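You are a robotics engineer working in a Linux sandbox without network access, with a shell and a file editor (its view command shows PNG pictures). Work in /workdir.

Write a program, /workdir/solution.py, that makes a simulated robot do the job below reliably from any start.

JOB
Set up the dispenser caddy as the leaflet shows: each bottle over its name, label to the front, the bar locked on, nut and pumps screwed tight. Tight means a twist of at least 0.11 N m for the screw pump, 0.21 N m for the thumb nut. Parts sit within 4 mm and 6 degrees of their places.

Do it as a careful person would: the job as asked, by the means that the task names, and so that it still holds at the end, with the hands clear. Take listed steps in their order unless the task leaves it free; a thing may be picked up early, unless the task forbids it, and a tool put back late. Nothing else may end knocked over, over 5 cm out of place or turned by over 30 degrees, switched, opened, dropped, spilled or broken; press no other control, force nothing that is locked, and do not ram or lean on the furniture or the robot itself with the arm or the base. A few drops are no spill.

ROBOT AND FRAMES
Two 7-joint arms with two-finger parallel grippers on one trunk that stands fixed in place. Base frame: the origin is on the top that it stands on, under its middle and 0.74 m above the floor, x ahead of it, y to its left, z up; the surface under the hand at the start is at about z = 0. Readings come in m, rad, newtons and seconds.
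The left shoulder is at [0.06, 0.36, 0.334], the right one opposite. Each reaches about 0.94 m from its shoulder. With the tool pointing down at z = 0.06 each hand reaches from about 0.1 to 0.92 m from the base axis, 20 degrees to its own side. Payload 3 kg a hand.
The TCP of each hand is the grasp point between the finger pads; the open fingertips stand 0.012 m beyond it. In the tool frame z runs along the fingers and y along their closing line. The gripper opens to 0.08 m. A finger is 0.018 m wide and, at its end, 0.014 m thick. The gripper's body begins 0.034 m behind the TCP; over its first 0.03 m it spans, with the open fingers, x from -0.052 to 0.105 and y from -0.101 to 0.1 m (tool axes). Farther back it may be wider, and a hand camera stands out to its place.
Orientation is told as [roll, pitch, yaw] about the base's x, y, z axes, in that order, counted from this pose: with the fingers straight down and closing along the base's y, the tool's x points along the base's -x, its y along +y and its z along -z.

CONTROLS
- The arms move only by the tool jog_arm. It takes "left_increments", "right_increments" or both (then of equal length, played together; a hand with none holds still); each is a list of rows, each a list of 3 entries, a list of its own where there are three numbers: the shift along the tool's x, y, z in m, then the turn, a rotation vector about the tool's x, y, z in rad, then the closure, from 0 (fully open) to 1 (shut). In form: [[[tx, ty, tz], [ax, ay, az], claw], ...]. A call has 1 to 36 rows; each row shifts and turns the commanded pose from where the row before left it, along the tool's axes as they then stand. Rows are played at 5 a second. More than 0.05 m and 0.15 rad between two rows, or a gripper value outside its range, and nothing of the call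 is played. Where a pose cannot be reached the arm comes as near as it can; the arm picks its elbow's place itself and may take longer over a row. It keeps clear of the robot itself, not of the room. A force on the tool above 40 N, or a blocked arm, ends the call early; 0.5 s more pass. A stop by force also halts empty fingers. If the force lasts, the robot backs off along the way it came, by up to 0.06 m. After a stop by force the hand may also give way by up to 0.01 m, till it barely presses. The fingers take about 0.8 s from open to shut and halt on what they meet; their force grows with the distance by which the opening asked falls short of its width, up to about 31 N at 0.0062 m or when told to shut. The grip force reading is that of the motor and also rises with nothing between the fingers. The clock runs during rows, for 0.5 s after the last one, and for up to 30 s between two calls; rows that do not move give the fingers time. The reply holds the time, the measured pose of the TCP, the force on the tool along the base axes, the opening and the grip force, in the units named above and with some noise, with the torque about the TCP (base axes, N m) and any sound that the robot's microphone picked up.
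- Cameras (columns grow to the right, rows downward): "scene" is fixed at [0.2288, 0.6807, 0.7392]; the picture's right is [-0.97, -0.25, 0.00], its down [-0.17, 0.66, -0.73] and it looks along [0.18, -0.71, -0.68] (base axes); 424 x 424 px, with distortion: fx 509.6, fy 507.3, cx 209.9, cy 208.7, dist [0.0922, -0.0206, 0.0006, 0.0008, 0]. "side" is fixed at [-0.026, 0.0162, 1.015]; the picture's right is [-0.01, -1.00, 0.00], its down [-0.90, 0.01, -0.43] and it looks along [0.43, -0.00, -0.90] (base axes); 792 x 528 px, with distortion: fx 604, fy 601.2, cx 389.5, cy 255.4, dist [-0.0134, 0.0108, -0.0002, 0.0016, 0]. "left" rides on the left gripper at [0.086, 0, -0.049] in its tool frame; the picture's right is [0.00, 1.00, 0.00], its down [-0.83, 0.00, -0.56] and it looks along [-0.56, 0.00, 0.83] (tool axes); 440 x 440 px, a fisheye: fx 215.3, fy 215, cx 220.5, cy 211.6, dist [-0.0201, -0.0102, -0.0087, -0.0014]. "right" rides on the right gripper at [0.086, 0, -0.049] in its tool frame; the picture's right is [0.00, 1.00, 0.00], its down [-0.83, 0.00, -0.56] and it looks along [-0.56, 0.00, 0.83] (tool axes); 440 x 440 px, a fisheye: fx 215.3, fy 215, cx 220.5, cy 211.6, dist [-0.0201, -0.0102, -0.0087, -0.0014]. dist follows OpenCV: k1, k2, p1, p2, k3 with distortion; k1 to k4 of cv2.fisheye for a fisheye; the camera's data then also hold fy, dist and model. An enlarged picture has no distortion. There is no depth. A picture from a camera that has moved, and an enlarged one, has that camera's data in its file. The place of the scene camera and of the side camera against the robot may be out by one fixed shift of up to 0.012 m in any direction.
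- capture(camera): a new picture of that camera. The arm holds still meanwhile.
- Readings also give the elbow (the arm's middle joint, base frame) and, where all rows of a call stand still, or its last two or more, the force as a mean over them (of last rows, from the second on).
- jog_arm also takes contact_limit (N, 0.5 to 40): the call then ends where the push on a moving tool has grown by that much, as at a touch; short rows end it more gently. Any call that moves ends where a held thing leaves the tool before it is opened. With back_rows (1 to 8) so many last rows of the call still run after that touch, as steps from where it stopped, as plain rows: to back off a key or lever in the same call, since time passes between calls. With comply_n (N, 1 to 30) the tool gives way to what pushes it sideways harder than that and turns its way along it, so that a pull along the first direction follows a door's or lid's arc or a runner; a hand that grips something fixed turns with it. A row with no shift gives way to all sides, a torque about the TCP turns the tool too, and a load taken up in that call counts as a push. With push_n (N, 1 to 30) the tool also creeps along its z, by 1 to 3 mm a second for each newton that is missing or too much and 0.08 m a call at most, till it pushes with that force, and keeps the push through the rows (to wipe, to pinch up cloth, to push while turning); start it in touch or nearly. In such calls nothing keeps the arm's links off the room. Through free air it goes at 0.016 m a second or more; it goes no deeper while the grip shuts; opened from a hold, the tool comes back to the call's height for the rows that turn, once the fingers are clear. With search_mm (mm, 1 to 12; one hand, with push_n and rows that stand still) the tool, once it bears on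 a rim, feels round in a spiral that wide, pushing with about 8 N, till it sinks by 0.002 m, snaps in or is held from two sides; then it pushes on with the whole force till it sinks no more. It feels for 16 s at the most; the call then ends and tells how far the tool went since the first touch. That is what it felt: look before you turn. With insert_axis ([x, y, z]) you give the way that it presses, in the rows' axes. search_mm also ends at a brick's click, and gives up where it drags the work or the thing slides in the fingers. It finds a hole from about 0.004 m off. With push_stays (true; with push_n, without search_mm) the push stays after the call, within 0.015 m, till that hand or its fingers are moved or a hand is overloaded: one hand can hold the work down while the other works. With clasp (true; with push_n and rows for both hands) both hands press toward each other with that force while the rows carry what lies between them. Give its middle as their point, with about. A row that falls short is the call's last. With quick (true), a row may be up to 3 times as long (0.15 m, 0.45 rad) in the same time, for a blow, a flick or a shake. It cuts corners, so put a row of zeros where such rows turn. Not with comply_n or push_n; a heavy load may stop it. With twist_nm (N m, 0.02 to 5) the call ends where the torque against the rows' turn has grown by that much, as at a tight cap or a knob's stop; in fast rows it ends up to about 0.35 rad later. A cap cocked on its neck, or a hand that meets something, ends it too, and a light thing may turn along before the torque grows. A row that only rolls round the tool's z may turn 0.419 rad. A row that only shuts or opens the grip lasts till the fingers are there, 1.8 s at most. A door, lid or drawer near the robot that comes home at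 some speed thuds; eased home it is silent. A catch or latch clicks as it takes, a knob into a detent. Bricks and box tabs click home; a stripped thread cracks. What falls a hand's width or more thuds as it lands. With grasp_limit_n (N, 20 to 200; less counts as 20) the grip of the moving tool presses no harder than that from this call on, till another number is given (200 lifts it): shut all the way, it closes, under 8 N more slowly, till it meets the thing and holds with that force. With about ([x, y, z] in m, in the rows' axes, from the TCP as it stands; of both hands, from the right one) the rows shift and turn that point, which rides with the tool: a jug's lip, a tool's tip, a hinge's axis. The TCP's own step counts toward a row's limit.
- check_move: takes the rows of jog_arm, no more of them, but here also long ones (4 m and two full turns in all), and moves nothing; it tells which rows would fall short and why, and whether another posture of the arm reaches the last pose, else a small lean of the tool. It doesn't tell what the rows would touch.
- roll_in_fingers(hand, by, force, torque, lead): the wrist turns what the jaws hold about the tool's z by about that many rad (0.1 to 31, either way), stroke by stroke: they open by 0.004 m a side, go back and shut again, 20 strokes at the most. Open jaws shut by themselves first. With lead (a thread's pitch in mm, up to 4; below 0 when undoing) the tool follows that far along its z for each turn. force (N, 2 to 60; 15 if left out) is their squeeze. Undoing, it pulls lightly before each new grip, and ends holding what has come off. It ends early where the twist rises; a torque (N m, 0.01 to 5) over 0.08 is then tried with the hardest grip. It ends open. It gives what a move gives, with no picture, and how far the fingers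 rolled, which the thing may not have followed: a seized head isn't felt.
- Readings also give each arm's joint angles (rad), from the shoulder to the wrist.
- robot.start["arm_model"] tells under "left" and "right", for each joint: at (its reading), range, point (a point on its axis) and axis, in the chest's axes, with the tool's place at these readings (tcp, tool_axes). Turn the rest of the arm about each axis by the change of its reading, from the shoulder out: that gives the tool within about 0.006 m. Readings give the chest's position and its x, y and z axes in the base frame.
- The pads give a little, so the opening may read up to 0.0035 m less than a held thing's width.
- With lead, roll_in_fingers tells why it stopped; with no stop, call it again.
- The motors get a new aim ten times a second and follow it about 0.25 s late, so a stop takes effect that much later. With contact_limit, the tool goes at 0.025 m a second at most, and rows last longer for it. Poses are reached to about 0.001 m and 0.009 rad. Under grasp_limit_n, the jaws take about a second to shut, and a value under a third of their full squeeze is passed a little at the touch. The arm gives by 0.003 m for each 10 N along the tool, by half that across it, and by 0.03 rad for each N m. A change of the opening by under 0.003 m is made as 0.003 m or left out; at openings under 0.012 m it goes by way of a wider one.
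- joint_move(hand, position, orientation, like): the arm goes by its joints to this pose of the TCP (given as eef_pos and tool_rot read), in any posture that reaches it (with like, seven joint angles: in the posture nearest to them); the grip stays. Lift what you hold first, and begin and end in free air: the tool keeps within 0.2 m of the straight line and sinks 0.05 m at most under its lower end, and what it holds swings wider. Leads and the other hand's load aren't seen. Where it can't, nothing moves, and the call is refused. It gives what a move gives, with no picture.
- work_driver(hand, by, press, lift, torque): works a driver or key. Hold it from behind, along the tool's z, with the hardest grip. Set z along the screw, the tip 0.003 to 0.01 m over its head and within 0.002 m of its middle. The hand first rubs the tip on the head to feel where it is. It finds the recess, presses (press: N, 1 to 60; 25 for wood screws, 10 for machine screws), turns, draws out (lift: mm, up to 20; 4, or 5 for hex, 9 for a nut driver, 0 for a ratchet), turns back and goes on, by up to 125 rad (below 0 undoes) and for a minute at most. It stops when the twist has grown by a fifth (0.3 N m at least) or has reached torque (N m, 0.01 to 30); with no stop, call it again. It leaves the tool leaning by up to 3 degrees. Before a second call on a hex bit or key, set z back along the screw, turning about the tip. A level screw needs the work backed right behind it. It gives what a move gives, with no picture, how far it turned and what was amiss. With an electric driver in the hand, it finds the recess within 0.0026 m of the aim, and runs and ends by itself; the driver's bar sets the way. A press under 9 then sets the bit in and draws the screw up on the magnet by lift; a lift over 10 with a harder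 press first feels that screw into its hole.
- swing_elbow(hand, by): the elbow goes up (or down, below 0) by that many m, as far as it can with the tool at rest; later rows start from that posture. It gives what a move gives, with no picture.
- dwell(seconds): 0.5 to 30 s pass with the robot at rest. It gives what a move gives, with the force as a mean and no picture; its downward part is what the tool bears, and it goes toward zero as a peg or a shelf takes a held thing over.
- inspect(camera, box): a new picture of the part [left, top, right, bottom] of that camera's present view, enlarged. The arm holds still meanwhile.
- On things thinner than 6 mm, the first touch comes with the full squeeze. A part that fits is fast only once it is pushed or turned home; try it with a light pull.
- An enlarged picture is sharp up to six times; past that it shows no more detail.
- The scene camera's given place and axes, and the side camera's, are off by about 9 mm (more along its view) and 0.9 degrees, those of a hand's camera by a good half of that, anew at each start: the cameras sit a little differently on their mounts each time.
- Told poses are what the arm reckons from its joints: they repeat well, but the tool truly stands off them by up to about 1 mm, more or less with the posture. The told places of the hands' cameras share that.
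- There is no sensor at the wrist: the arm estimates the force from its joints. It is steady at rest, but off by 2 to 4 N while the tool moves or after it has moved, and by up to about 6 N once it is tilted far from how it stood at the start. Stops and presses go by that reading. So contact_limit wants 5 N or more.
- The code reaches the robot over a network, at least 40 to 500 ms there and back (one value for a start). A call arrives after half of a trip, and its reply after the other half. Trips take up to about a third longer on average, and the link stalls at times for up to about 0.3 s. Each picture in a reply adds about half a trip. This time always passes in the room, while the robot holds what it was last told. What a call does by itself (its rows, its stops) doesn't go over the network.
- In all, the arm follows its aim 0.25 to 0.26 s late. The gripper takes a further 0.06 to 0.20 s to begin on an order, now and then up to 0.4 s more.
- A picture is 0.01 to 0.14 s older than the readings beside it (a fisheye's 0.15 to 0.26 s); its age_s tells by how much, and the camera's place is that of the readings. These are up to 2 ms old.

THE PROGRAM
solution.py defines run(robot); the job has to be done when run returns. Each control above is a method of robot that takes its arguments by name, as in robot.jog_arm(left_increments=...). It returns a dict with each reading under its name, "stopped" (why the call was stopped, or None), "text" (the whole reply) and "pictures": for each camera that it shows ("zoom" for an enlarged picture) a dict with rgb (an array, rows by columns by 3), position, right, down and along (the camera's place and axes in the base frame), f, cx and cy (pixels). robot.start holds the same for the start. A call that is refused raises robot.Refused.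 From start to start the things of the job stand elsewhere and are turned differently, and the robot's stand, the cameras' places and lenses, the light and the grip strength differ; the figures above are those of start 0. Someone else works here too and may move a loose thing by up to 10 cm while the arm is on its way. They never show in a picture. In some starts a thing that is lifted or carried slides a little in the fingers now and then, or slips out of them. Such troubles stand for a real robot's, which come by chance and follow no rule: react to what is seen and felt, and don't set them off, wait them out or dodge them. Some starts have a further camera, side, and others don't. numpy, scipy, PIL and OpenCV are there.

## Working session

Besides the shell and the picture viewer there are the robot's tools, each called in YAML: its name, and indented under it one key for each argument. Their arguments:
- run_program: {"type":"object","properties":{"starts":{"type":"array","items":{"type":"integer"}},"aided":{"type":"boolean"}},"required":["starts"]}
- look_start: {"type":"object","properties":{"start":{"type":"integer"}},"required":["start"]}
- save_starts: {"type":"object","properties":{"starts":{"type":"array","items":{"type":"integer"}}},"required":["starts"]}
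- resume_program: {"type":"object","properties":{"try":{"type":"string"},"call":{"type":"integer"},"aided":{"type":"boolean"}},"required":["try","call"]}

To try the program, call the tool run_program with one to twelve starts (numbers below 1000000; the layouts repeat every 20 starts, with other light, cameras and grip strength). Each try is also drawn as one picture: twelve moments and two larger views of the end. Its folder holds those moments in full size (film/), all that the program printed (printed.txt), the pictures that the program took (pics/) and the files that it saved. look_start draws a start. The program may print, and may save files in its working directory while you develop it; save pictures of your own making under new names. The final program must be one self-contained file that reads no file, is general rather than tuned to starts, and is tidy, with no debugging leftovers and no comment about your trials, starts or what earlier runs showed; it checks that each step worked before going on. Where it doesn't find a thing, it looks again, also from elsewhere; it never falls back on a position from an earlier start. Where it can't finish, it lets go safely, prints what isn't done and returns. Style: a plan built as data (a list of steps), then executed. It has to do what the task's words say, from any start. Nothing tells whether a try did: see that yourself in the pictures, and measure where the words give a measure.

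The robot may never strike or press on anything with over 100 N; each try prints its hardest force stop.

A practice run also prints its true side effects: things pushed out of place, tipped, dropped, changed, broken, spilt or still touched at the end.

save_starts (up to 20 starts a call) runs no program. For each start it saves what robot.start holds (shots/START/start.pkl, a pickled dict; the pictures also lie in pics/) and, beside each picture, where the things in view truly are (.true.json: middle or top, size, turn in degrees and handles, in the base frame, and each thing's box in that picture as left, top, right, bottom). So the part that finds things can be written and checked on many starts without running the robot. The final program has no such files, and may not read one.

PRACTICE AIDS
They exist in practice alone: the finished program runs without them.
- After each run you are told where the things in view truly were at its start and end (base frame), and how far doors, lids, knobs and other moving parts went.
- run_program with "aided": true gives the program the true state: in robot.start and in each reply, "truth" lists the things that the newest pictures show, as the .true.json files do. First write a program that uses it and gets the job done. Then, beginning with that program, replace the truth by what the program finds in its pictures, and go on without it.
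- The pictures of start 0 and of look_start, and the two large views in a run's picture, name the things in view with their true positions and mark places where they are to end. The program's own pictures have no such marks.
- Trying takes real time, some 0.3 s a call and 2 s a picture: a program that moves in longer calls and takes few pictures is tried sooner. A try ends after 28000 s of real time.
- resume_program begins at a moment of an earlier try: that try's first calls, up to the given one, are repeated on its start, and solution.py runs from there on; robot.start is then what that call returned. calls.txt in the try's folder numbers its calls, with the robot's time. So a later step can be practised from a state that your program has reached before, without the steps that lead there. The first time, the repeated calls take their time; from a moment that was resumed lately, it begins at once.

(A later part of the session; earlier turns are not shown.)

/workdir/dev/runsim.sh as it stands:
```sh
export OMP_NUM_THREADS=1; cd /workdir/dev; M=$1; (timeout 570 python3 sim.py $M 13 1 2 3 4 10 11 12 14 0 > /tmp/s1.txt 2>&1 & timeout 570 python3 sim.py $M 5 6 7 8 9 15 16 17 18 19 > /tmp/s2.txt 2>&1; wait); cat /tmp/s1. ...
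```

```bash
cd /workdir && grep -v check_move runs/050_start79/log.txt | head -70 | cut -c1-220; (cd dev && SG=1 OMP_NUM_THREADS=1 timeout 560 ./runsim.sh 2>&1 | tail -30)
```

```text
[   0   811    0] ## done: find the things on the table
[  14   825   19]  locate nut v2 s0.8 m0.86 o0.72 sc9 [ 211.3 -263.     0. ] y45 t0.0 err[ 0.3 -0.  -0.5] dy147 T0
[  62   839  182] NO PICK nut
[ 106   839  342] NO PICK nut
[ 118  1066  385]    > jog_arm l [0.1926, -0.2203, 0.0344] [1.4, 2.4, 0.1] stopped in row 13 (left hand): CONTACT
[ 121  1082  398] DRAW left [ 0.19 -0.22  0.04] [-0.19 -0.05 -0.98] [-67. 163.   0.]
[ 136  1104  421]  locate nut v2 s0.8 m0.84 o0.67 sc11 [ 145.8 -105.6    0. ] y45 t0.0 err[ 1.8  0.4 -0.5] dy147 T0
[ 139  1104  426] PICK nut right spot[ 1.2 -2.2 18.8] z[-0.25  0.43 -0.87] x[-0.43  0.75  0.5 ] out [ 0.  0. 30.]
[ 146  1122  434]  refit nut s0.9 m0.91 o0.66 d [-2.1 -0.1  0. ] [ 0.   0.  21.7] [ 143.7 -105.7    0. ] y157 t0.0 err[-0.3  0.3 -0.5] dy-101 T0
[ 157  1140  457]  refit nut s0.2 m0.91 o0.63 d [-0.7  0.3 -0.2] [-0. -0.  0.] [ 277.7 -180.   151.5] y99 t0.2 err[-0.3  0.   0. ] dy-102 T0
[ 157  1140  457]  refit caddy s0.3 m0.55 o0.77 d [-0.6  0.9  0. ] [0.  0.  0.2] [318.2 -75.   -0. ] y-111 t0.0 err[-0.8  1.   1. ] dy0 T0
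[ 161  1145  466]  refit nut s0.1 m0.94 o0.70 d [-0.4 -0.3 -0. ] [-0.  0. -0.] [ 278.5 -180.3  126.7] y99 t0.2 err[-1.5 -0.2 -0.8] dy-102 T0
[ 161  1145  466]  refit caddy s0.3 m0.51 o0.76 d [-0.   0.2  0. ] [0.  0.  0.1] [318.2 -74.7  -0. ] y-111 t0.0 err[-0.8  1.3  1. ] dy0 T0
[ 165  1150  481]    > jog_arm r [0.2808, -0.1786, 0.1307] [-1.2, -0.7, 0.6] stopped in row 18 (right hand): CONTACT
[ 165  1154  481] SET nut True z 0.8 on caddy
[ 180  1179  504]  locate nut v2 s0.6 m0.93 o0.66 sc10 [ 279.2 -180.6  111.2] y-111 t0.0 err[ 0.2 -0.6 -0.3] dy47 T0
[ 184  1186  510] TURN nut left 3.14 0.0
[ 192  1198  518]  refit caddy s0.5 m0.69 o0.76 d [-0.4  0.2  0. ] [ 0.   0.  -0.1] [318.8 -75.9  -0. ] y-111 t0.0 err[-0.2  0.1  1. ] dy0 T0
[ 192  1198  518]  refit nut s0.3 m0.96 o0.65 d [-0.2 -0.3  0.2] [0. 0. 0.] [ 278.8 -180.9  111.3] y99 t0.0 err[-0.2 -0.9 -0.2] dy-103 T0
[ 203  1222  548]  refit caddy s0.5 m0.69 o0.72 d [0.5 0.4 0. ] [0.  0.  0.4] [319.3 -75.5  -0. ] y-110 t0.0 err[0.3 0.5 1. ] dy1 T0
[ 203  1222  548]  refit nut s0.3 m0.92 o0.61 d [-0.1 -0.1  0.5] [0. 0. 0.] [ 280.1 -180.5  111.2] y-81 t0.0 err[ 1.1 -0.5 -0.3] dy-103 T0
[ 205  1222  550] TURN nut left 3.14 3.14
[ 213  1237  560]  refit caddy s0.5 m0.70 o0.76 d [-0.5 -0.3  0. ] [ 0.   0.  -0.4] [318.8 -75.8  -0. ] y-111 t0.0 err[-0.2  0.2  1. ] dy0 T0
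[ 213  1237  560]  refit nut s0.3 m0.95 o0.65 d [-0.2 -0.2  0.4] [0. 0. 0.] [ 278.9 -180.8  111.5] y-81 t0.0 err[-0.1 -0.8  0. ] dy-103 T0
[ 225  1262  592]  refit caddy s0.5 m0.68 o0.72 d [0.4 0.1 0. ] [0.  0.  0.2] [319.2 -75.7  -0. ] y-111 t0.0 err[0.2 0.3 1. ] dy0 T0
[ 225  1262  592]  refit nut s0.3 m0.92 o0.65 d [-0.   0.   0.1] [0. 0. 0.] [ 279.8 -180.6  110.8] y99 t0.0 err[ 0.8 -0.6  0.3] dy-103 T0
[ 227  1262  593] TURN nut left 3.14 6.27
[ 235  1277  602]  refit caddy s0.5 m0.69 o0.75 d [-0.5 -0.2  0. ] [0.  0.  0.1] [318.6 -75.9  -0. ] y-110 t0.0 err[-0.4  0.1  1. ] dy1 T0
[ 235  1277  602]  refit nut s0.3 m0.94 o0.60 d [-0.2 -0.3  0.1] [0. 0. 0.] [ 279.2 -181.1  110.8] y100 t0.0 err[ 0.2 -1.1  0.3] dy-102 T0
[ 247  1304  638]  refit caddy s0.5 m0.71 o0.72 d [0.7 0.2 0. ] [0.  0.  0.1] [319.4 -75.8  -0. ] y-110 t0.0 err[0.4 0.2 1. ] dy1 T0
[ 247  1304  638]  refit nut s0.3 m0.90 o0.59 d [-0.  -0.1  0.1] [0. 0. 0.] [ 280.3 -180.8  110.3] y-81 t0.0 err[ 1.3 -0.8 -0.2] dy-102 T0
[ 249  1304  640] TURN nut left 3.14 9.41
[ 257  1318  649]  refit caddy s0.5 m0.69 o0.74 d [-0.5 -0.4  0. ] [ 0.   0.  -0.2] [318.9 -76.1  -0. ] y-111 t0.0 err[-0.1 -0.1  1. ] dy0 T0
[ 257  1318  649]  refit nut s0.3 m0.95 o0.64 d [-0.2 -0.1 -0.1] [0. 0. 0.] [ 279.3 -181.1  110.3] y-81 t0.0 err[ 0.3 -1.1 -0.2] dy-102 T0
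[ 269  1344  679]  refit caddy s0.5 m0.70 o0.72 d [0.4 0.4 0. ] [0.  0.  0.3] [319.2 -75.7  -0. ] y-110 t0.0 err[0.2 0.3 1. ] dy1 T0
[ 269  1344  679]  refit nut s0.3 m0.92 o0.60 d [-0.1 -0.   0.1] [0. 0. 0.] [ 280.3 -180.8  109.7] y100 t0.0 err[1.3 0.2 0.2] dy-101 T0
[ 271  1344  681] TURN nut left 3.14 12.55
[ 279  1358  690]  refit caddy s0.5 m0.70 o0.74 d [-0.1 -0.6  0. ] [ 0.   0.  -0.3] [319.1 -76.4  -0. ] y-111 t0.0 err[ 0.1 -0.4  1. ] dy0 T0
[ 279  1358  690]  refit nut s0.3 m0.97 o0.64 d [-0.4 -0.1 -0.7] [0. 0. 0.] [ 279.4 -181.3  109. ] y99 t0.0 err[ 0.4 -0.3 -0.5] dy-102 T0
[ 291  1385  718]  refit caddy s0.5 m0.71 o0.69 d [0.4 0.6 0. ] [0.  0.  0.4] [319.5 -75.7  -0. ] y-110 t0.0 err[0.5 0.3 1. ] dy1 T0
[ 291  1385  718]  refit nut s0.2 m0.92 o0.62 d [-0.1 -0.   0.5] [0. 0. 0.] [ 280.8 -180.9  109.2] y-80 t0.0 err[0.8 0.1 0.7] dy-101 T0
[ 293  1385  720] TURN nut left 3.14 15.69
[ 301  1399  729]  refit caddy s0.5 m0.68 o0.73 d [-0.2 -0.6  0. ] [ 0.   0.  -0.5] [319.3 -76.3  -0. ] y-111 t0.0 err[ 0.3 -0.3  1. ] dy0 T0
[ 301  1399  729]  refit nut s0.3 m0.95 o0.63 d [-0.3 -0.  -0.3] [0. 0. 0.] [ 279.6 -181.2  108.9] y-81 t0.0 err[-0.4 -0.2  0.4] dy-102 T0
[ 313  1426  759]  refit caddy s0.5 m0.69 o0.71 d [0.1 0.6 0. ] [0.  0.  0.5] [319.4 -75.7  -0. ] y-110 t0.0 err[0.4 0.3 1. ] dy1 T0
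[ 313  1426  759]  refit nut s0.2 m0.92 o0.58 d [ 0.1 -0.  -0. ] [0. 0. 0.] [ 280.9 -180.9  108.1] y100 t0.0 err[ 0.9  0.1 -0.4] dy-101 T0
[ 315  1426  760] TURN nut left 3.14 18.83
[ 323  1440  769]  refit caddy s0.5 m0.69 o0.74 d [-0.  -0.6  0. ] [ 0.   0.  -0.4] [319.3 -76.3  -0. ] y-111 t0.0 err[ 0.3 -0.3  1. ] dy0 T0
[ 323  1440  770]  refit nut s0.3 m0.95 o0.59 d [-0.1 -0.1  0.1] [0. 0. 0.] [ 280.  -181.4  108.2] y100 t0.0 err[ 0.  -0.4 -0.3] dy-101 T0
[ 335  1466  809]  refit caddy s0.5 m0.69 o0.73 d [0.2 0.5 0. ] [0.  0.  0.3] [319.6 -75.8  -0. ] y-110 t0.0 err[0.6 0.2 1. ] dy1 T0
[ 335  1466  809]  refit nut s0.2 m0.93 o0.61 d [-0.   0.   0.1] [0. 0. 0.] [ 280.9 -180.9  107.4] y-80 t0.0 err[ 0.9  0.1 -0.1] dy-101 T0
[ 337  1466  810] TURN nut left 3.14 21.97
[ 345  1480  819]  refit caddy s0.5 m0.69 o0.77 d [-0.4 -0.5  0. ] [ 0.   0.  -0.2] [319.1 -76.3  -0. ] y-110 t0.0 err[ 0.1 -0.3  1. ] dy1 T0
[ 345  1480  820]  refit nut s0.3 m0.96 o0.63 d [-0.3 -0.  -0.4] [0. 0. 0.] [ 279.8 -181.3  107. ] y-80 t0.0 err[-0.2 -0.3 -0.5] dy-101 T0
[ 357  1506  852]  refit caddy s0.5 m0.70 o0.72 d [0.3 0.6 0. ] [0.  0.  0.3] [319.5 -75.7  -0. ] y-110 t0.0 err[-0.5  0.3  1. ] dy1 T0
[ 357  1506  852]  refit nut s0.2 m0.92 o0.58 d [-0.  -0.1  0.2] [0. 0. 0.] [ 280.9 -181.   106.5] y100 t0.0 err[0.9 0.  0. ] dy-100 T0
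[ 359  1506  853] TURN nut left 3.14 25.1
[ 367  1520  863]  refit caddy s0.5 m0.68 o0.78 d [-0.2 -0.7  0. ] [ 0.   0.  -0.2] [319.2 -76.4  -0. ] y-110 t0.0 err[-0.8 -0.4  1. ] dy1 T0
[ 367  1520  863]  refit nut s0.2 m0.95 o0.61 d [-0.4  0.1  0. ] [ 0.   0.  -4.7] [ 280.  -181.4  106.5] y95 t0.0 err[ 0.  -0.4  0. ] dy-105 T0
[ 377  1545  894]  refit caddy s0.4 m0.67 o0.72 d [0.4 0.2 0. ] [0.  0.  0.3] [319.7 -76.2  -0. ] y-110 t0.0 err[-0.3 -0.2  1. ] dy1 T0
[ 377  1545  895]  refit nut s0.2 m0.94 o0.62 d [-0.   0.   0.3] [0. 0. 0.] [ 281.4 -181.5  106.2] y-84 t0.0 err[ 1.4 -0.5 -0.3] dy-105 T0
[ 379  1545  897] TURN nut left 3.14 28.24
[ 387  1559  906]  refit caddy s0.5 m0.69 o0.76 d [-0.5  0.1  0. ] [ 0.   0.  -0.3] [319.2 -76.2  -0. ] y-110 t0.0 err[-0.8 -0.2  1. ] dy1 T0
[ 387  1559  906]  refit nut s0.2 m0.95 o0.55 d [-0.3 -0.1 -0.4] [0. 0. 0.] [ 280.2 -181.4  105.8] y-84 t0.0 err[ 0.2 -0.4 -0.7] dy-105 T0
[ 397  1583  947]  refit caddy s0.5 m0.68 o0.71 d [0.3 0.3 0. ] [0.  0.  0.2] [319.5 -75.8  -0. ] y-110 t0.0 err[-0.5  0.2  1. ] dy-0 T0
[ 397  1583  947]  refit nut s0.2 m0.93 o0.61 d [-0.   0.   0.2] [0. 0. 0.] [ 281.1 -181.   105.2] y96 t0.0 err[ 0.1 -0.  -0.3] dy-104 T0
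[ 399  1583  948] TURN nut left 3.14 31.38
[ 407  1597  958]  refit caddy s0.5 m0.69 o0.75 d [-0.  -0.4  0. ] [ 0.   0.  -0.1] [319.4 -76.2  -0. ] y-110 t0.0 err[-0.6 -0.2  1. ] dy-0 T0
[ 407  1597  958]  refit nut s0.2 m0.96 o0.63 d [-0.3  0.  -0.3] [0. 0. 0.] [ 280.6 -181.4  104.9] y96 t0.0 err[-0.4 -0.4 -0.6] dy-104 T0
[ 413  1607  985]    > jog_arm l [0.2803, -0.181, 0.1196] [1.3, 1.3, -1.3] stopped in row 23 (left hand): the torque grew by the amount asked; the commanded pose is now the measured one
```

```bash
cd /workdir && cat src/g_job.py
```

```text
# ----------------------------------------------------------------- the job

SURVEY = [('left', 0.42), ('left', 0.13), ('right', -0.38), ('right', -0.12)]
NOOKS = [(0.15, 0.15), (0.15, -0.15), (0.5, -0.4), (0.5, 0.45), (0.15, 0.6), (0.2, -0.52)]
NUDGES = np.array([radius * compass(angle) for radius, count in ((0, 1), (1, 6), (1.9, 10)) for angle in angles(count)])
SLIDES = [(0.001, 0.008, 0.04), (0.003, 0.08, 0.12), (0.007, 0.25, 0.12)]    # shift, pitch and roll in the fingers
ROLLS = np.linspace(-0.3, 0.3, 17)      # how far a pump may roll as the fingers shut
LAGS = np.arange(-0.15, 1.1, 0.15)      # how far a pump may stay behind the fingers that turn it
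NUT_TORQUE, NUT_TORQUE_LIMIT = 0.37, 0.6
NUT_TURN, COLLAR_TURN = 37.6, 12.6      # from being set on until they meet their seats


class Job:
    def __init__(self, robot):
        self.rig = Rig(robot)
        self.arms, self.busy = list(self.rig.arms.values()), None
        self.leaflet, self.rest = Item(leaflet_shape(), name='leaflet', twins=[spin(HALF * Z)]), Thing(rest_shape())
        self.caddy = Item(caddy_shape(), name='caddy', twins=[spin(HALF * Z)])
        self.stand = Item(stand_shape(), name='pump stand')
        self.bottles = {name: make_bottle(name, colour) for name, colour in zip(POCKETS, ('brown', 'green', 'white'))}
        self.bar, self.nut, self.pumps = make_bar(), make_nut(), [make_pump() for _ in POCKETS]
        self.items = [self.leaflet, self.caddy, self.stand, *self.bottles.values(), self.bar, *self.pumps, self.nut]
        self.scene = Scene(robot_body() + self.items + [self.rest])
        for name, x in POCKETS.items():
            self.bottles[name].goals = [Place(frame((x, 0, POCKET_FLOOR)), self.caddy, (0.13, 0.026))]
        self.bar.goals = [Place(frame((BAR_MIDDLE, 0, POST_TOP)), self.caddy, (0.05, 0.032), aside=0.06)]
        self.nut.goals = [Place(standing((POST, 0, NUT_LOOSE), yaw), self.caddy, (0.04, 0.016), 0.0025,
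                                thread=NUT_LOOSE - BAR_TOP) for yaw in angles(12)]
        self.necks = {name: Place(standing((x, 0, COLLAR_LOOSE), 0.04), self.caddy, (TUBE + 0.03, 0.018), 0.0025,
                                  thread=COLLAR_LOOSE - COLLAR_TIGHT) for name, x in POCKETS.items()}
        self.holes = [Place(standing((x, 0, STAND_TOP), yaw), self.stand, (TUBE + 0.025, TUBE + 0.008), 0.04, 0.003)
                      for x in STAND_HOLES for yaw in angles(12)]
        self.fitted = {}    # the parts that are in their places for good, with their poses on the caddy

    def fit_in(self, part, offset):
        """From now on a part is one with the caddy."""
        self.caddy.shape, self.fitted[part] = self.caddy.shape.joined(part.shape, offset), offset
        for group in (self.items, self.scene.members, self.pumps):
            if part in group:
                group.remove(part)

    # moving about

    def travel(self, arm, goal):
        """Move a hand: directly, or else by way of its parking place or the middle of the table."""
        room = Room(self.scene.without(arm.held))
        for stops in ([goal], [PARKING[arm.side], goal], [CROSSING, goal]):
            routes = [arm.route(a, b, room, arm.opening, arm.load) for a, b in zip([arm.pose] + stops, stops)]
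            if all(routes):
                for route in routes:
                    arm.travel(route)
                return
        raise Trouble(f'there is no clear way for the {arm.side} arm')

    def park(self, arm):
        if separation(arm.pose, PARKING[arm.side])[0] > 0.02:
            self.travel(arm, PARKING[arm.side])

    def use(self, arm):
        """Clear the way for one arm."""
        self.busy = arm
        self.park(arm.other)

    # looking

    def seats(self, item):
        """The poses that a part has in the places made for it, with their play."""
        if item in self.pumps and self.stand.pose is not None:
            yield [hole.pose for hole in self.holes], RESTING
        if self.caddy.pose is None:
            return
        if item in self.pumps:
            yield [neck.pose @ standing(-0.002 * Z, yaw) for neck in self.necks.values() for yaw in angles(8)], THREADED
        elif item is self.nut:
            yield [self.caddy.pose @ frame((POST, 0, z)) for z in (NUT_LOOSE, BAR_TOP)], THREADED
        elif item.goals:
            yield [item.goals[0].pose], SEATED

    def on_rest(self, item):
        return item is self.bar and abs(item.pose[2, 3] - REST_TOP) < 0.004 and tilt_of(item.pose) < 0.05

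    def find(self, item, views, former):
        hints, known = list(self.seats(item)), [] if former is None else [former]
        if known:
            near = [([pose for pose in poses if separation(pose, former)[0] < 0.012], play) for poses, play in hints]
            hints = near + [(known, RESTING)] + hints
        fit = locate(item, hints, views, self.scene.without(item))
        if fit.fair or fit.good:
            item.pose = min((fit.pose @ turn for turn in item.same),
                            key=lambda pose: 9 * tilt_of(pose) + sum(separation(pose, old)[1] for old in known))
            if self.on_rest(item):
                self.rest.pose = item.pose @ frame((0.005, 0, -REST_TOP))

    def confirm(self, item, views, slack):
        """Whether views bear out an item's pose, or at least don't speak against it; it follows them beyond a slack."""
        evidence = evidence_on(item, views, self.scene)
        fit = evidence.follow(item.pose, [0.3 * RESTING, RESTING])
        if fit.present and item.drift(fit.pose) > slack:
            item.pose = fit.pose
        return fit.present or fit.area < 0.002 and evidence.rate(item.pose).support > -0.1

    def take_stock(self, views, items, slack, anew=None):
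        """Check some items against views, and look anew for those that are not where they were."""
        doubtful = {item: item.pose for item in items
                    if item is anew or item.pose is None or not self.confirm(item, views, slack)}
        for item in doubtful:
            item.pose = None
        for item, former in doubtful.items():
            self.find(item, views, former)

    def overview(self):
        views = []
        for side, y in SURVEY:
            arm = self.rig.arms[side]
            self.use(arm)
            self.travel(arm, frame((0.4, y, 0.36), rotation(0.5 * Y) @ DOWN))
            arm.open()
            views.append(arm.look())
        return views

    def look_round(self, item, views, arms):
        """A close view of an item from a side that the views so far leave out."""
        points, outward = marks_on(item)
        others, room = self.scene.without(item).things, Room(self.scene)

        def sight(eye):
            clear = unhidden(np.array(eye), points, others)
            return clear, clear & (np.sum(unit(eye - points) * outward, 1) > 0.37)

        @lru_cache(None)
        def worth(eye):
            clear, facing = sight(eye)
            repeats = sum(np.linalg.norm(eye - view.eye) < 0.1 for view in views)
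            return 2 * clear.mean() + 8 * (facing & fresh).mean() - repeats

        fresh = ~np.any([sight(view.eye)[1] for view in views] + [np.zeros(len(points), bool)], 0)
        options = [(cost + arm.strain(pose) + (2 if views else 0.4) * (arm is not self.busy) - worth(eye), arm, pose)
                   for cost, eye, pose in viewpoints(item.middle) for arm in arms if not arm.held]
        for _, arm, pose in by_cost(options):
            if pose[2, 3] > 0.16 and room.clearance(arm, [pose], FULL_OPENING) > 0.025:
                self.use(arm)
                route = arm.route(arm.pose, pose, room, FULL_OPENING)
                if route and arm.reaches(pose):
                    arm.travel(route)
                    arm.open()
                    return arm.look(item.corners)
        raise Trouble(f'there is no way to look at the {item.name}')

    def views_of(self, item, count, arms):
        views = []
        for _ in range(count):
            views.append(self.look_round(item, views, arms))
        return views

    def search(self, item):
        """Look for a missing item behind other things and in the corners of the table."""
        hides = [thing.middle for thing in (self.caddy, self.stand) if thing.pose is not None]
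        for spot in hides + [np.r_[nook, 0.03] for nook in NOOKS]:
            nook = Item(Shape([box(0.1, 0.1, 0.03)]), frame(spot), 'table')
            self.find(item, self.views_of(nook, 2, self.arms), None)
            if item.pose is not None:
                return
        raise Trouble(f'the {item.name} is nowhere to be seen')

    def examine(self, item):
        """Place an item and its neighbours from close by, and find the label of a bottle."""
        if item.pose is None:
            self.search(item)
        views = []
        for _ in range(6):
            views.append(self.look_round(item, views, self.arms))
            if len(views) > 1:
                centre = item.middle
                near = [other for other in self.items if other.pose is None
                        or other.shape.distance(apply(inverse(other.pose), [centre])) < 0.1]
                self.take_stock(views, near, 0.001, item)
                if item.pose is None or self.caddy.pose is None:
                    raise Trouble(f'the {item.name} or the caddy is not where it was')
                if np.linalg.norm(item.middle - centre) > 0.025:
                    views = []
                elif item.sides != 4 or read_label(item, views, self.scene.without(item)) or len(views) > 3:
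                    return
        raise Trouble(f'the {item.name} cannot be made out')

    def refit(self, item, view, plays, slack=0.0, leeway=0.012):
        """Bring an item's pose up to date with one more view."""
        fit = evidence_on(item, [view], self.scene).follow(item.pose, plays)
        if not fit.present or np.linalg.norm(fit.pose[:3, 3] - item.pose[:3, 3]) > leeway:
            raise Trouble(f'the {item.name} is not where it was')
        if item.drift(fit.pose) > slack:
            item.pose = fit.pose

    def watch(self, part, view):
        """Bring the caddy and a screw part on it up to date with one more view; returns the part's pose on it."""
        offset = inverse(self.caddy.pose) @ part.pose
        self.refit(self.caddy, view, [0.3 * RESTING, RESTING], leeway=0.04)
        part.pose = self.caddy.pose @ standing(np.r_[part.goals[0].offset[:2, 3], offset[2, 3]], heading(offset[:3, 0]))
        evidence, play = evidence_on(part, [view], self.scene), THREADED * (1, 1, 0.6, 1, 1, 0.4)
        if part in self.pumps:
            lag = max(LAGS, key=lambda lag: evidence.sharpen(part.pose @ spin(lag * Z), play).outline - 0.02 * abs(lag))
            part.pose = part.pose @ spin(lag * Z)
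        self.refit(part, view, [play, THREADED * (1.5, 1.5, 1, 1, 1, 0.4)])
        part.pose = part.goals[0].threaded(part.pose)
        return inverse(self.caddy.pose) @ part.pose

    # taking and putting

    def places_for(self, part):
        """A part's goals; then where it can be put down to be gripped afresh: upright, lying, or just as it is held."""
        yield part.goals
        room = Room(self.scene.without(part))
        spots = [standing(spot, yaw) for spot in free_spots(room) for yaw in angles(8)]
        upright = [Place(spot) for spot in spots]
        if part in self.pumps:
            upright = [hole for hole in self.holes if self.stand.pose is not None
                       and room.gap(Thing(part.shape, shifted(hole.pose, 0.005 * Z))) > -0.001]
        elif part is self.bar and self.rest.pose is not None:
            upright += [Place(self.rest.pose @ standing(REST_TOP * Z, yaw)) for yaw in angles(2)]
        yield rated_places(part, upright, final_holds(part, self.arms, room, (-1, 0.6)), room)
        rolled = [rest @ spin(roll * Z) for rest in part.rests if rest[2, 2] < 0.5
                  for roll in angles(part.sides if rest[2, 2] > -0.9 else 1)]
        lifts = [-lowest(part.shape, pose) for pose in rolled]
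        flat = [Place(spot @ shifted(pose, lift * Z), slack=0.012, aimed=False, cost=400 * lift)
                for pose, lift in zip(rolled, lifts) for spot in spots]
        slanted = [backed(frame(part.spot, rotation(side * Z) @ rotation(lean * Y) @ DOWN), 0.005)
                   for side in angles(part.sides) for lean in angles(4) + TURN / 8]
        onward = [(2.5 if grasp[2, 2] < 0 else 10, arm, grasp) for arm in self.arms for grasp in slanted
                  if grasp[2, 2] > 0 or part in self.pumps or lowest(hand_shape(40), grasp) > 0.002]
        yield rated_places(part, flat, final_holds(part, self.arms, room, (0.6, 1.1)) + onward, room)
        yield from (places_as_held(part, arm.grasp, room) for arm in self.arms if arm.held is part)

    def plan_pick(self, part, fineness):
        """Arm, grasp, way out and place for moving a part, best to a goal or to where it can go on from; or None."""
        scene, arms = self.scene.without(part), {arm: 0.2 * (arm is not self.busy) for arm in self.arms}
        picks, better, doubtful = Picks(part, scene, arms, fineness), [], []

        def promising():
            for places in self.places_for(part):
                dead_ends = []
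                for *plan, place in picks.towards(places):
                    if place in dead_ends:
                        continue
                    if not better or any(Picks(replace(part, pose=place.pose), scene, arms).towards(better)):
                        yield *plan, place
                        continue
                    doubtful.append((*plan, place))
                    dead_ends.append(place)
                    if len(dead_ends) > 7:
                        break
                better.extend(places)
            yield from doubtful

        for arm, grasp, way, place in promising():
            self.use(arm)
            if arm.reaches(part.pose @ grasp, shifted(part.pose @ grasp, way[-1]), place.pose @ grasp):
                return arm, grasp, way, place
        return None

    def draw_out(self, part):
        """Slide a part that lies where it cannot be taken into the open; not far if the bar's rest goes along."""
        moved, reach = ([part, self.rest], 0.041) if self.on_rest(part) else ([part], 0.28)
        room, whole = Room(self.scene.without(*moved)), Room(self.scene)
        touches = by_cost((arm.strain(hand) + 20 * np.linalg.norm(spot - part.middle) + 10 * opening
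                           + part.tried(arm, hand), arm, hand, opening)
                          for spot, hand, opening in touches_on(part) for arm in self.arms)
        touches = ((arm, hand, opening) for _, arm, hand, opening in touches
                   if hand_fits(arm, hand, opening, room) > SNUG and arm.posture(hand) is not None
                   and arm.route(PARKING[arm.side], backed(hand), whole, opening))
        shifts = ways_along(part, self.arms, room, reach)
        for shift, (arm, hand, opening) in itertools.product(shifts, itertools.islice(touches, 60)):
< truncated lines 271-275 >
...)
                    arm.grip(opening, LIGHTEST)
                    self.travel(arm, backed(hand))
                    arm.draw(hand, shift)
                    part.pose = shifted(part.pose, shift)
                    return
        raise Trouble(f'there is no way to take the {part.name} and put it down')

    def approach(self, arm, part, grasp):
        """Go to where the hand stands ready to take a part; returns its view from there."""
        arm.grip(part.opening(grasp))
        self.travel(arm, backed(part.pose @ grasp))
        return arm.look(part.corners)

    def take_aim(self, arm, place, anchor_in_view, slack=0.0):
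        """See how the held part sits in the fingers and where its place is."""
        part, plays = arm.held, []
        view = arm.look(np.vstack([part.corners, apply(place.pose, part.spot)]))
        for shift, pitch, roll in SLIDES:
            plays.append(freedom((shift, min(shift, 0.0015), shift), (0.007, pitch, 0.007), arm.pose[:3, :3]))
            if part.grip(arm.grasp).round:
                plays[-1][3:, 5] = roll * part.pose[:3, 2]
        self.refit(part, view, plays, slack, 0.04)
        if part in self.pumps and place in part.goals:
            part.pose = swivelled(part, view.detail, self.scene.without(part), ROLLS)
        arm.grasp = inverse(part.pose) @ arm.pose
        if place.anchor and anchor_in_view:
            self.refit(place.anchor, view, [0.3 * RESTING, RESTING], slack)

    def set_down(self, arm, place):
        """Lower the held part from the entrance of a place until it sits there; returns whether it does."""
        part, room = arm.held, Room(self.scene.without(arm.held))

        def hand(offset):
            return shifted(place.pose, offset) @ arm.grasp

        for stage, height in enumerate(place.stops[1:] + place.stops[-1:] if place.aimed else ()):
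            self.take_aim(arm, place, stage == 0 or not place.aside)
            if hand_fits(arm, hand(0 * Z), part.opening(arm.grasp), room) < SNUG / 2:
                return False
            level = hand((part.pose[2, 3] - place.pose[2, 3]) * Z)
            if arm.move([level, level, hand(height * Z)], SLOW, contact_limit=10):
                return False
        for nudge in place.mesh * NUDGES[:None if place.anchor else 1]:
            above = hand(nudge + place.stops[-1] * Z)
            arm.go([above], SLOW)
            arm.trim(above)
            arm.move([hand(nudge - 0.003 * Z)], GENTLE, contact_limit=7)
            if part.pose[2, 3] < place.pose[2, 3] + place.slack:
                return True
            arm.go([shifted(arm.pose, (above[2, 3] - arm.pose[2, 3]) * Z)], SLOW)
            self.take_aim(arm, place, not place.aside, 0.002)
        return False

    def deliver(self, arm, *planned):
        """Put the held part down as planned, or else into the best kind of place that will have it."""
        part, failed = arm.held, []
        for places in itertools.chain([planned], self.places_for(part)):
            room = Room(self.scene.without(part))
            routes = ((place, way_to_place(arm, part, arm.grasp, arm.pose, place, room))
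                      for _, place in by_cost((arm.strain(one.pose @ arm.grasp) + one.cost, one) for one in places)
                      if all(separation(place.pose, other.pose)[0] > 0.001 for other in failed))
            place, route = next(((place, route) for place, route in routes
                                 if route and arm.reaches(place.pose @ arm.grasp)), (None, None))
            if place:
                arm.travel(route)
                if self.set_down(arm, place):
                    return arm.let_go()
                arm.go([shifted(arm.pose, (place.stops[0] + place.pose[2, 3] - part.pose[2, 3]) * Z)], SLOW)
                failed.append(place)
        raise Trouble(f'the {part.name} cannot be put down')

    def bring(self, choose):
        """Move a part until it is seen to sit in one of its goals; returns it."""
        for _ in range(7):
            part = choose()
            self.examine(part)
            if part is not choose():
                continue
            if any(goal.holds(part) for goal in part.goals):
                return part
            if Room(self.scene.without(part, self.caddy)).gap(Thing(part.shape, part.goals[0].pose)) < 0:
                raise Trouble(f'something lies in the place of the {part.name}')
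            plan = self.plan_pick(part, 1) or self.plan_pick(part, 3)
            if not plan:
                self.draw_out(part)
                continue
            arm, grasp, way_out, place = plan
            part.tries.append((arm, part.pose @ grasp))
            self.refit(part, self.approach(arm, part, grasp), [0.3 * RESTING, RESTING])
            arm.take(part, grasp)
            arm.go([shifted(arm.pose, offset) for offset in way_out], SLOW, contact_limit=14)
            part.goals[0].turned = 0.0
            self.deliver(arm, place)
        raise Trouble(f'the {part.name} does not stay in its place')

    # screwing

    def plan_stroke(self, part, sides, angle):
        """Arm, grasp and sweep for turning a screw part in by up to an angle, from one of some sides with costs."""
        room = Room(self.scene.without(part))
        part.pose = part.goals[0].threaded(part.pose)
        for sweep in (angle, 0.7 * angle, 0.4 * angle):
            options = []
            for arm, (side, cost) in itertools.product(self.arms, sides.items()):
                grasp = frame(part.spot, rotation(side * Z) @ DOWN)
                poses = [part.pose @ grasp @ spin(share * sweep * Z) for share in np.linspace(0, 1, 12)]
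                options.append((cost + max(map(arm.strain, poses)) + 0.5 * (arm is not self.busy), arm, grasp, poses))
            for _, arm, grasp, poses in by_cost(options):
                if room.clearance(arm, poses, part.opening(grasp)) > SNUG:
                    self.use(arm)
                    route = arm.route(arm.pose, backed(poses[0]), Room(self.scene), part.opening(grasp))
                    if route and arm.reaches(poses[0], poses[-1]):
                        return arm, grasp, sweep
        raise Trouble(f'there is no room to turn the {part.name}')

    def stroke(self, part, sides, angle, pitch, force, pace, **limits):
        """Turn a screw part in by up to an angle; returns whether a torque limit was met, and its pose on the caddy."""
        arm, grasp, sweep = self.plan_stroke(part, sides, angle)
        self.watch(part, self.approach(arm, part, grasp))
        arm.take(part, grasp, force)
        goal, start = part.goals[0], arm.pose
        goal.turned += sweep
        stopped = arm.turn(sweep, pitch, pace, **limits)
        goal.turned += separation(start, arm.pose)[1] - sweep
        arm.let_go()
        if stopped and 'torque' not in stopped:
            raise Trouble(f'the arm was stopped at the {part.name}: {stopped}')
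        return bool(stopped), self.watch(part, arm.look(part.corners))

    def pump_for(self, name):
        """The pump on a bottle, or else the handiest of those that are on none."""
        def order(pump):
            if pump.pose is None:
                return 1, 9
            on = [other for other, neck in self.necks.items() if separation(neck.pose, pump.pose)[0] < 0.015]
            if on:
                return 0 if name in on else 2, 0
            return 1, round(tilt_of(pump.pose)) + 0.01 * self.pumps.index(pump)
        pump = min(self.pumps, key=order)
        pump.goals = [self.necks[name]]
        return pump

    # the steps

    def get_bearings(self):
        for arm in self.arms:
            arm.camera.error = frame()
            arm.go([shifted(arm.pose, max(0.43 - arm.pose[2, 3], 0) * Z)])
        for item in self.items:
            item.pose = None
        views = self.overview()
        self.scene.find_sides(views)
        self.take_stock(views, [self.leaflet, self.caddy, self.stand, *self.bottles.values()], 0)
        if self.caddy.pose is None or self.leaflet.pose is None:
            raise Trouble('the caddy or the leaflet is not in sight')
        self.scene.back = max(thing.corners[:, 0].max() for thing in (self.caddy, self.leaflet))
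        for arm in self.arms[::-1]:
            close = self.views_of(self.caddy, 5, [arm])
            if calibrate(arm.camera, self.caddy, close, Scene(robot_body() + [self.leaflet])) > 0.002:
                raise Trouble(f'the views of the {arm.side} camera do not agree')
        self.scene.find_sides(views)
        self.take_stock(views, [item for item in self.items if item is not self.caddy], 0)

    def seat(self, part):
        self.fit_in(self.bring(lambda: part), part.goals[0].offset)

    def seat_bottle(self, name):
        self.seat(self.bottles[name])

    def seat_bar(self):
        self.seat(self.bar)

    def screw_nut(self):
        """Run the nut down in long strokes; once it has resisted two short, slow ones, give it a last twist."""
        nut, sides, resisted = self.bring(lambda: self.nut), dict.fromkeys(angles(12), 0), 0
        for _ in range(32):
            ahead, before = NUT_TURN - nut.goals[0].turned, self.caddy.pose
            if ahead > 0.3 and not resisted:
                met, offset = self.stroke(nut, sides, min(ahead, HALF), NUT_PITCH, LIGHTEST, EASY, twist_nm=NUT_TORQUE)
            else:
                angle = np.clip(-ahead, 0.35, 0.7)
                met, offset = self.stroke(nut, sides, angle, NUT_PITCH, HARDEST, GENTLE, twist_nm=NUT_TORQUE)
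            resisted = resisted + 1 if met or separation(before, self.caddy.pose)[1] > 0.1 else 0
            if resisted > 1 and offset[2, 3] < BAR_TOP + 0.0025:
                self.stroke(nut, sides, 0.45, NUT_PITCH, HARDEST, EASY, twist_nm=NUT_TORQUE_LIMIT)
                return self.fit_in(nut, frame((POST, 0, BAR_TOP)))
            if resisted > 3:
                break
        raise Trouble('the nut does not come tight on the bar')

    def screw_pump(self, name):
        """Turn a pump in, stroke by stroke, until it is down and stays behind in light fingers."""
        pump, neck, lags = self.bring(lambda: self.pump_for(name)), self.necks[name], 0
        yaw = heading((inverse(self.caddy.pose) @ pump.pose)[:3, 0])
        if not neck.turned:
            neck.first_yaw = yaw
        neck.turned -= wrap(neck.turned + yaw - neck.first_yaw)
        for _ in range(14):
            angle = 0.6 if lags else np.clip(COLLAR_TURN + 0.5 - neck.turned, 0.6, HALF)
            offset = self.stroke(pump, {-QUARTER: 0, QUARTER: 0.4}, angle, COLLAR_PITCH, LIGHTEST, STEADY)[1]
            lag = wrap(neck.turned + heading(offset[:3, 0]) - neck.first_yaw)
            neck.turned, lags = neck.turned - lag, lags + 1 if lag > 0.25 else 0
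            if lags + (neck.turned > COLLAR_TURN - 0.3) > 1 and offset[2, 3] < COLLAR_TIGHT + 0.0025:
                return self.fit_in(pump, standing((POCKETS[name], 0, COLLAR_TIGHT), heading(offset[:3, 0])))
        raise Trouble(f'the pump of the {name} does not come tight')

    def check_all(self):
        """See that every part still sits in its place, and take the hands away."""
        views = self.views_of(self.caddy, 2, self.arms)
        self.take_stock(views, [self.caddy], 0)
        if self.caddy.pose is None:
            raise Trouble('the caddy is not where it was')
        for part, offset in self.fitted.items():
            part.pose = self.caddy.pose @ offset
        apart = replace(self.scene, members=[*self.scene.without(self.caddy).members, *self.fitted,
                                             Thing(caddy_shape(), self.caddy.pose)])
        for part in self.fitted:
            if evidence_on(part, views, apart).rate(part.pose).match < 0.5:
                raise Trouble(f'the {part.name} is not seen in its place')
        for arm in self.arms:
            self.park(arm)

    # after trouble

    def stand_back(self):
        """Take the hands out of what they were doing; they keep a loose part."""
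        self.rig.call('dwell', seconds=1)
        for arm in self.arms:
            part = arm.held
            if part and not any(goal.holds(part) for goal in part.goals):
                arm.move([shifted(arm.pose, max(0.15 - lowest(part.shape, part.pose), 0) * Z)], SLOW, contact_limit=14)
            elif not part and arm.closure == 1 and arm.opening > 0.003:
                arm.abandon()
            elif arm.pose[2, 3] < 0.16:
                arm.let_go()

    def recover(self):
        """See where everything is now, and put down what is held."""
        self.stand_back()
        self.pumps = self.pumps[1:] + self.pumps[:1]
        held = [arm.held for arm in self.arms]
        self.take_stock(self.overview(), [item for item in self.items if item not in held], 0.004)
        if self.caddy.pose is None:
            self.search(self.caddy)
        self.empty_hands()

    def empty_hands(self):
        for arm in self.arms:
            if arm.held:
                self.use(arm)
                self.deliver(arm)

    def leave(self):
        """End with empty hands that are clear of everything."""
        for action in (self.stand_back, self.empty_hands, *[arm.abandon for arm in self.arms if arm.held],
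                       *[partial(self.park, arm) for arm in self.arms]):
            try:
                action()
            except Exception as trouble:
                print('trouble:', trouble)


@dataclass
class Step:
    """What to do, and for which bottles; among these the order is free."""
    task: str
    action: object
    names: tuple = ((),)


EACH_BOTTLE = [(name,) for name in POCKETS]
PLAN = [
    Step('find the things on the table', Job.get_bearings),
    Step('stand the {} over its name, label to the front', Job.seat_bottle, EACH_BOTTLE),
    Step('lay the bar over the necks and the stud', Job.seat_bar),
    Step('screw the nut tight', Job.screw_nut),
    Step('screw a pump tight on the {}', Job.screw_pump, EACH_BOTTLE),
    Step('check the finished caddy', Job.check_all),
]
ATTEMPTS = 5


def carry_out(job, step):
    """Do a step, with fresh attempts after trouble; returns the tasks that are left undone."""
    waiting, troubled = list(step.names), False
    for _ in range(ATTEMPTS + 2 * len(waiting)):
        try:
            if troubled and step is not PLAN[0]:
                job.recover()
            step.action(job, *waiting[0])
            print('done:', step.task.format(*waiting.pop(0)))
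            troubled = False
        except Exception as trouble:
            print('trouble:', trouble)
            waiting, troubled = waiting[1:] + waiting[:1], True
        if not waiting:
            break
    return [step.task.format(*names) for names in waiting]


def run(robot):
    job, undone = Job(robot), []
    for step in PLAN:
        undone += [step.task.format(*names) for names in step.names] if undone else carry_out(job, step)
    job.leave()
    for task in undone:
        print('NOT DONE:', task)
```

```bash
cd /workdir/dev && cat runsim.sh; nproc; uptime; ls -lt /tmp/sim* 2>/dev/null | head -30
```

```text
export OMP_NUM_THREADS=1; cd /workdir/dev; M=$1; (timeout 570 python3 sim.py $M 13 1 2 3 4 10 11 12 14 0 > /tmp/s1.txt 2>&1 & timeout 570 python3 sim.py $M 5 6 7 8 9 15 16 17 18 19 > /tmp/s2.txt 2>&1; wait); cat /tmp/s1.txt /tmp/s2.txt | cut -c1-330
2
 00:38:29 up 20:22,  0 users,  load average: 1.13, 1.39, 0.96
```

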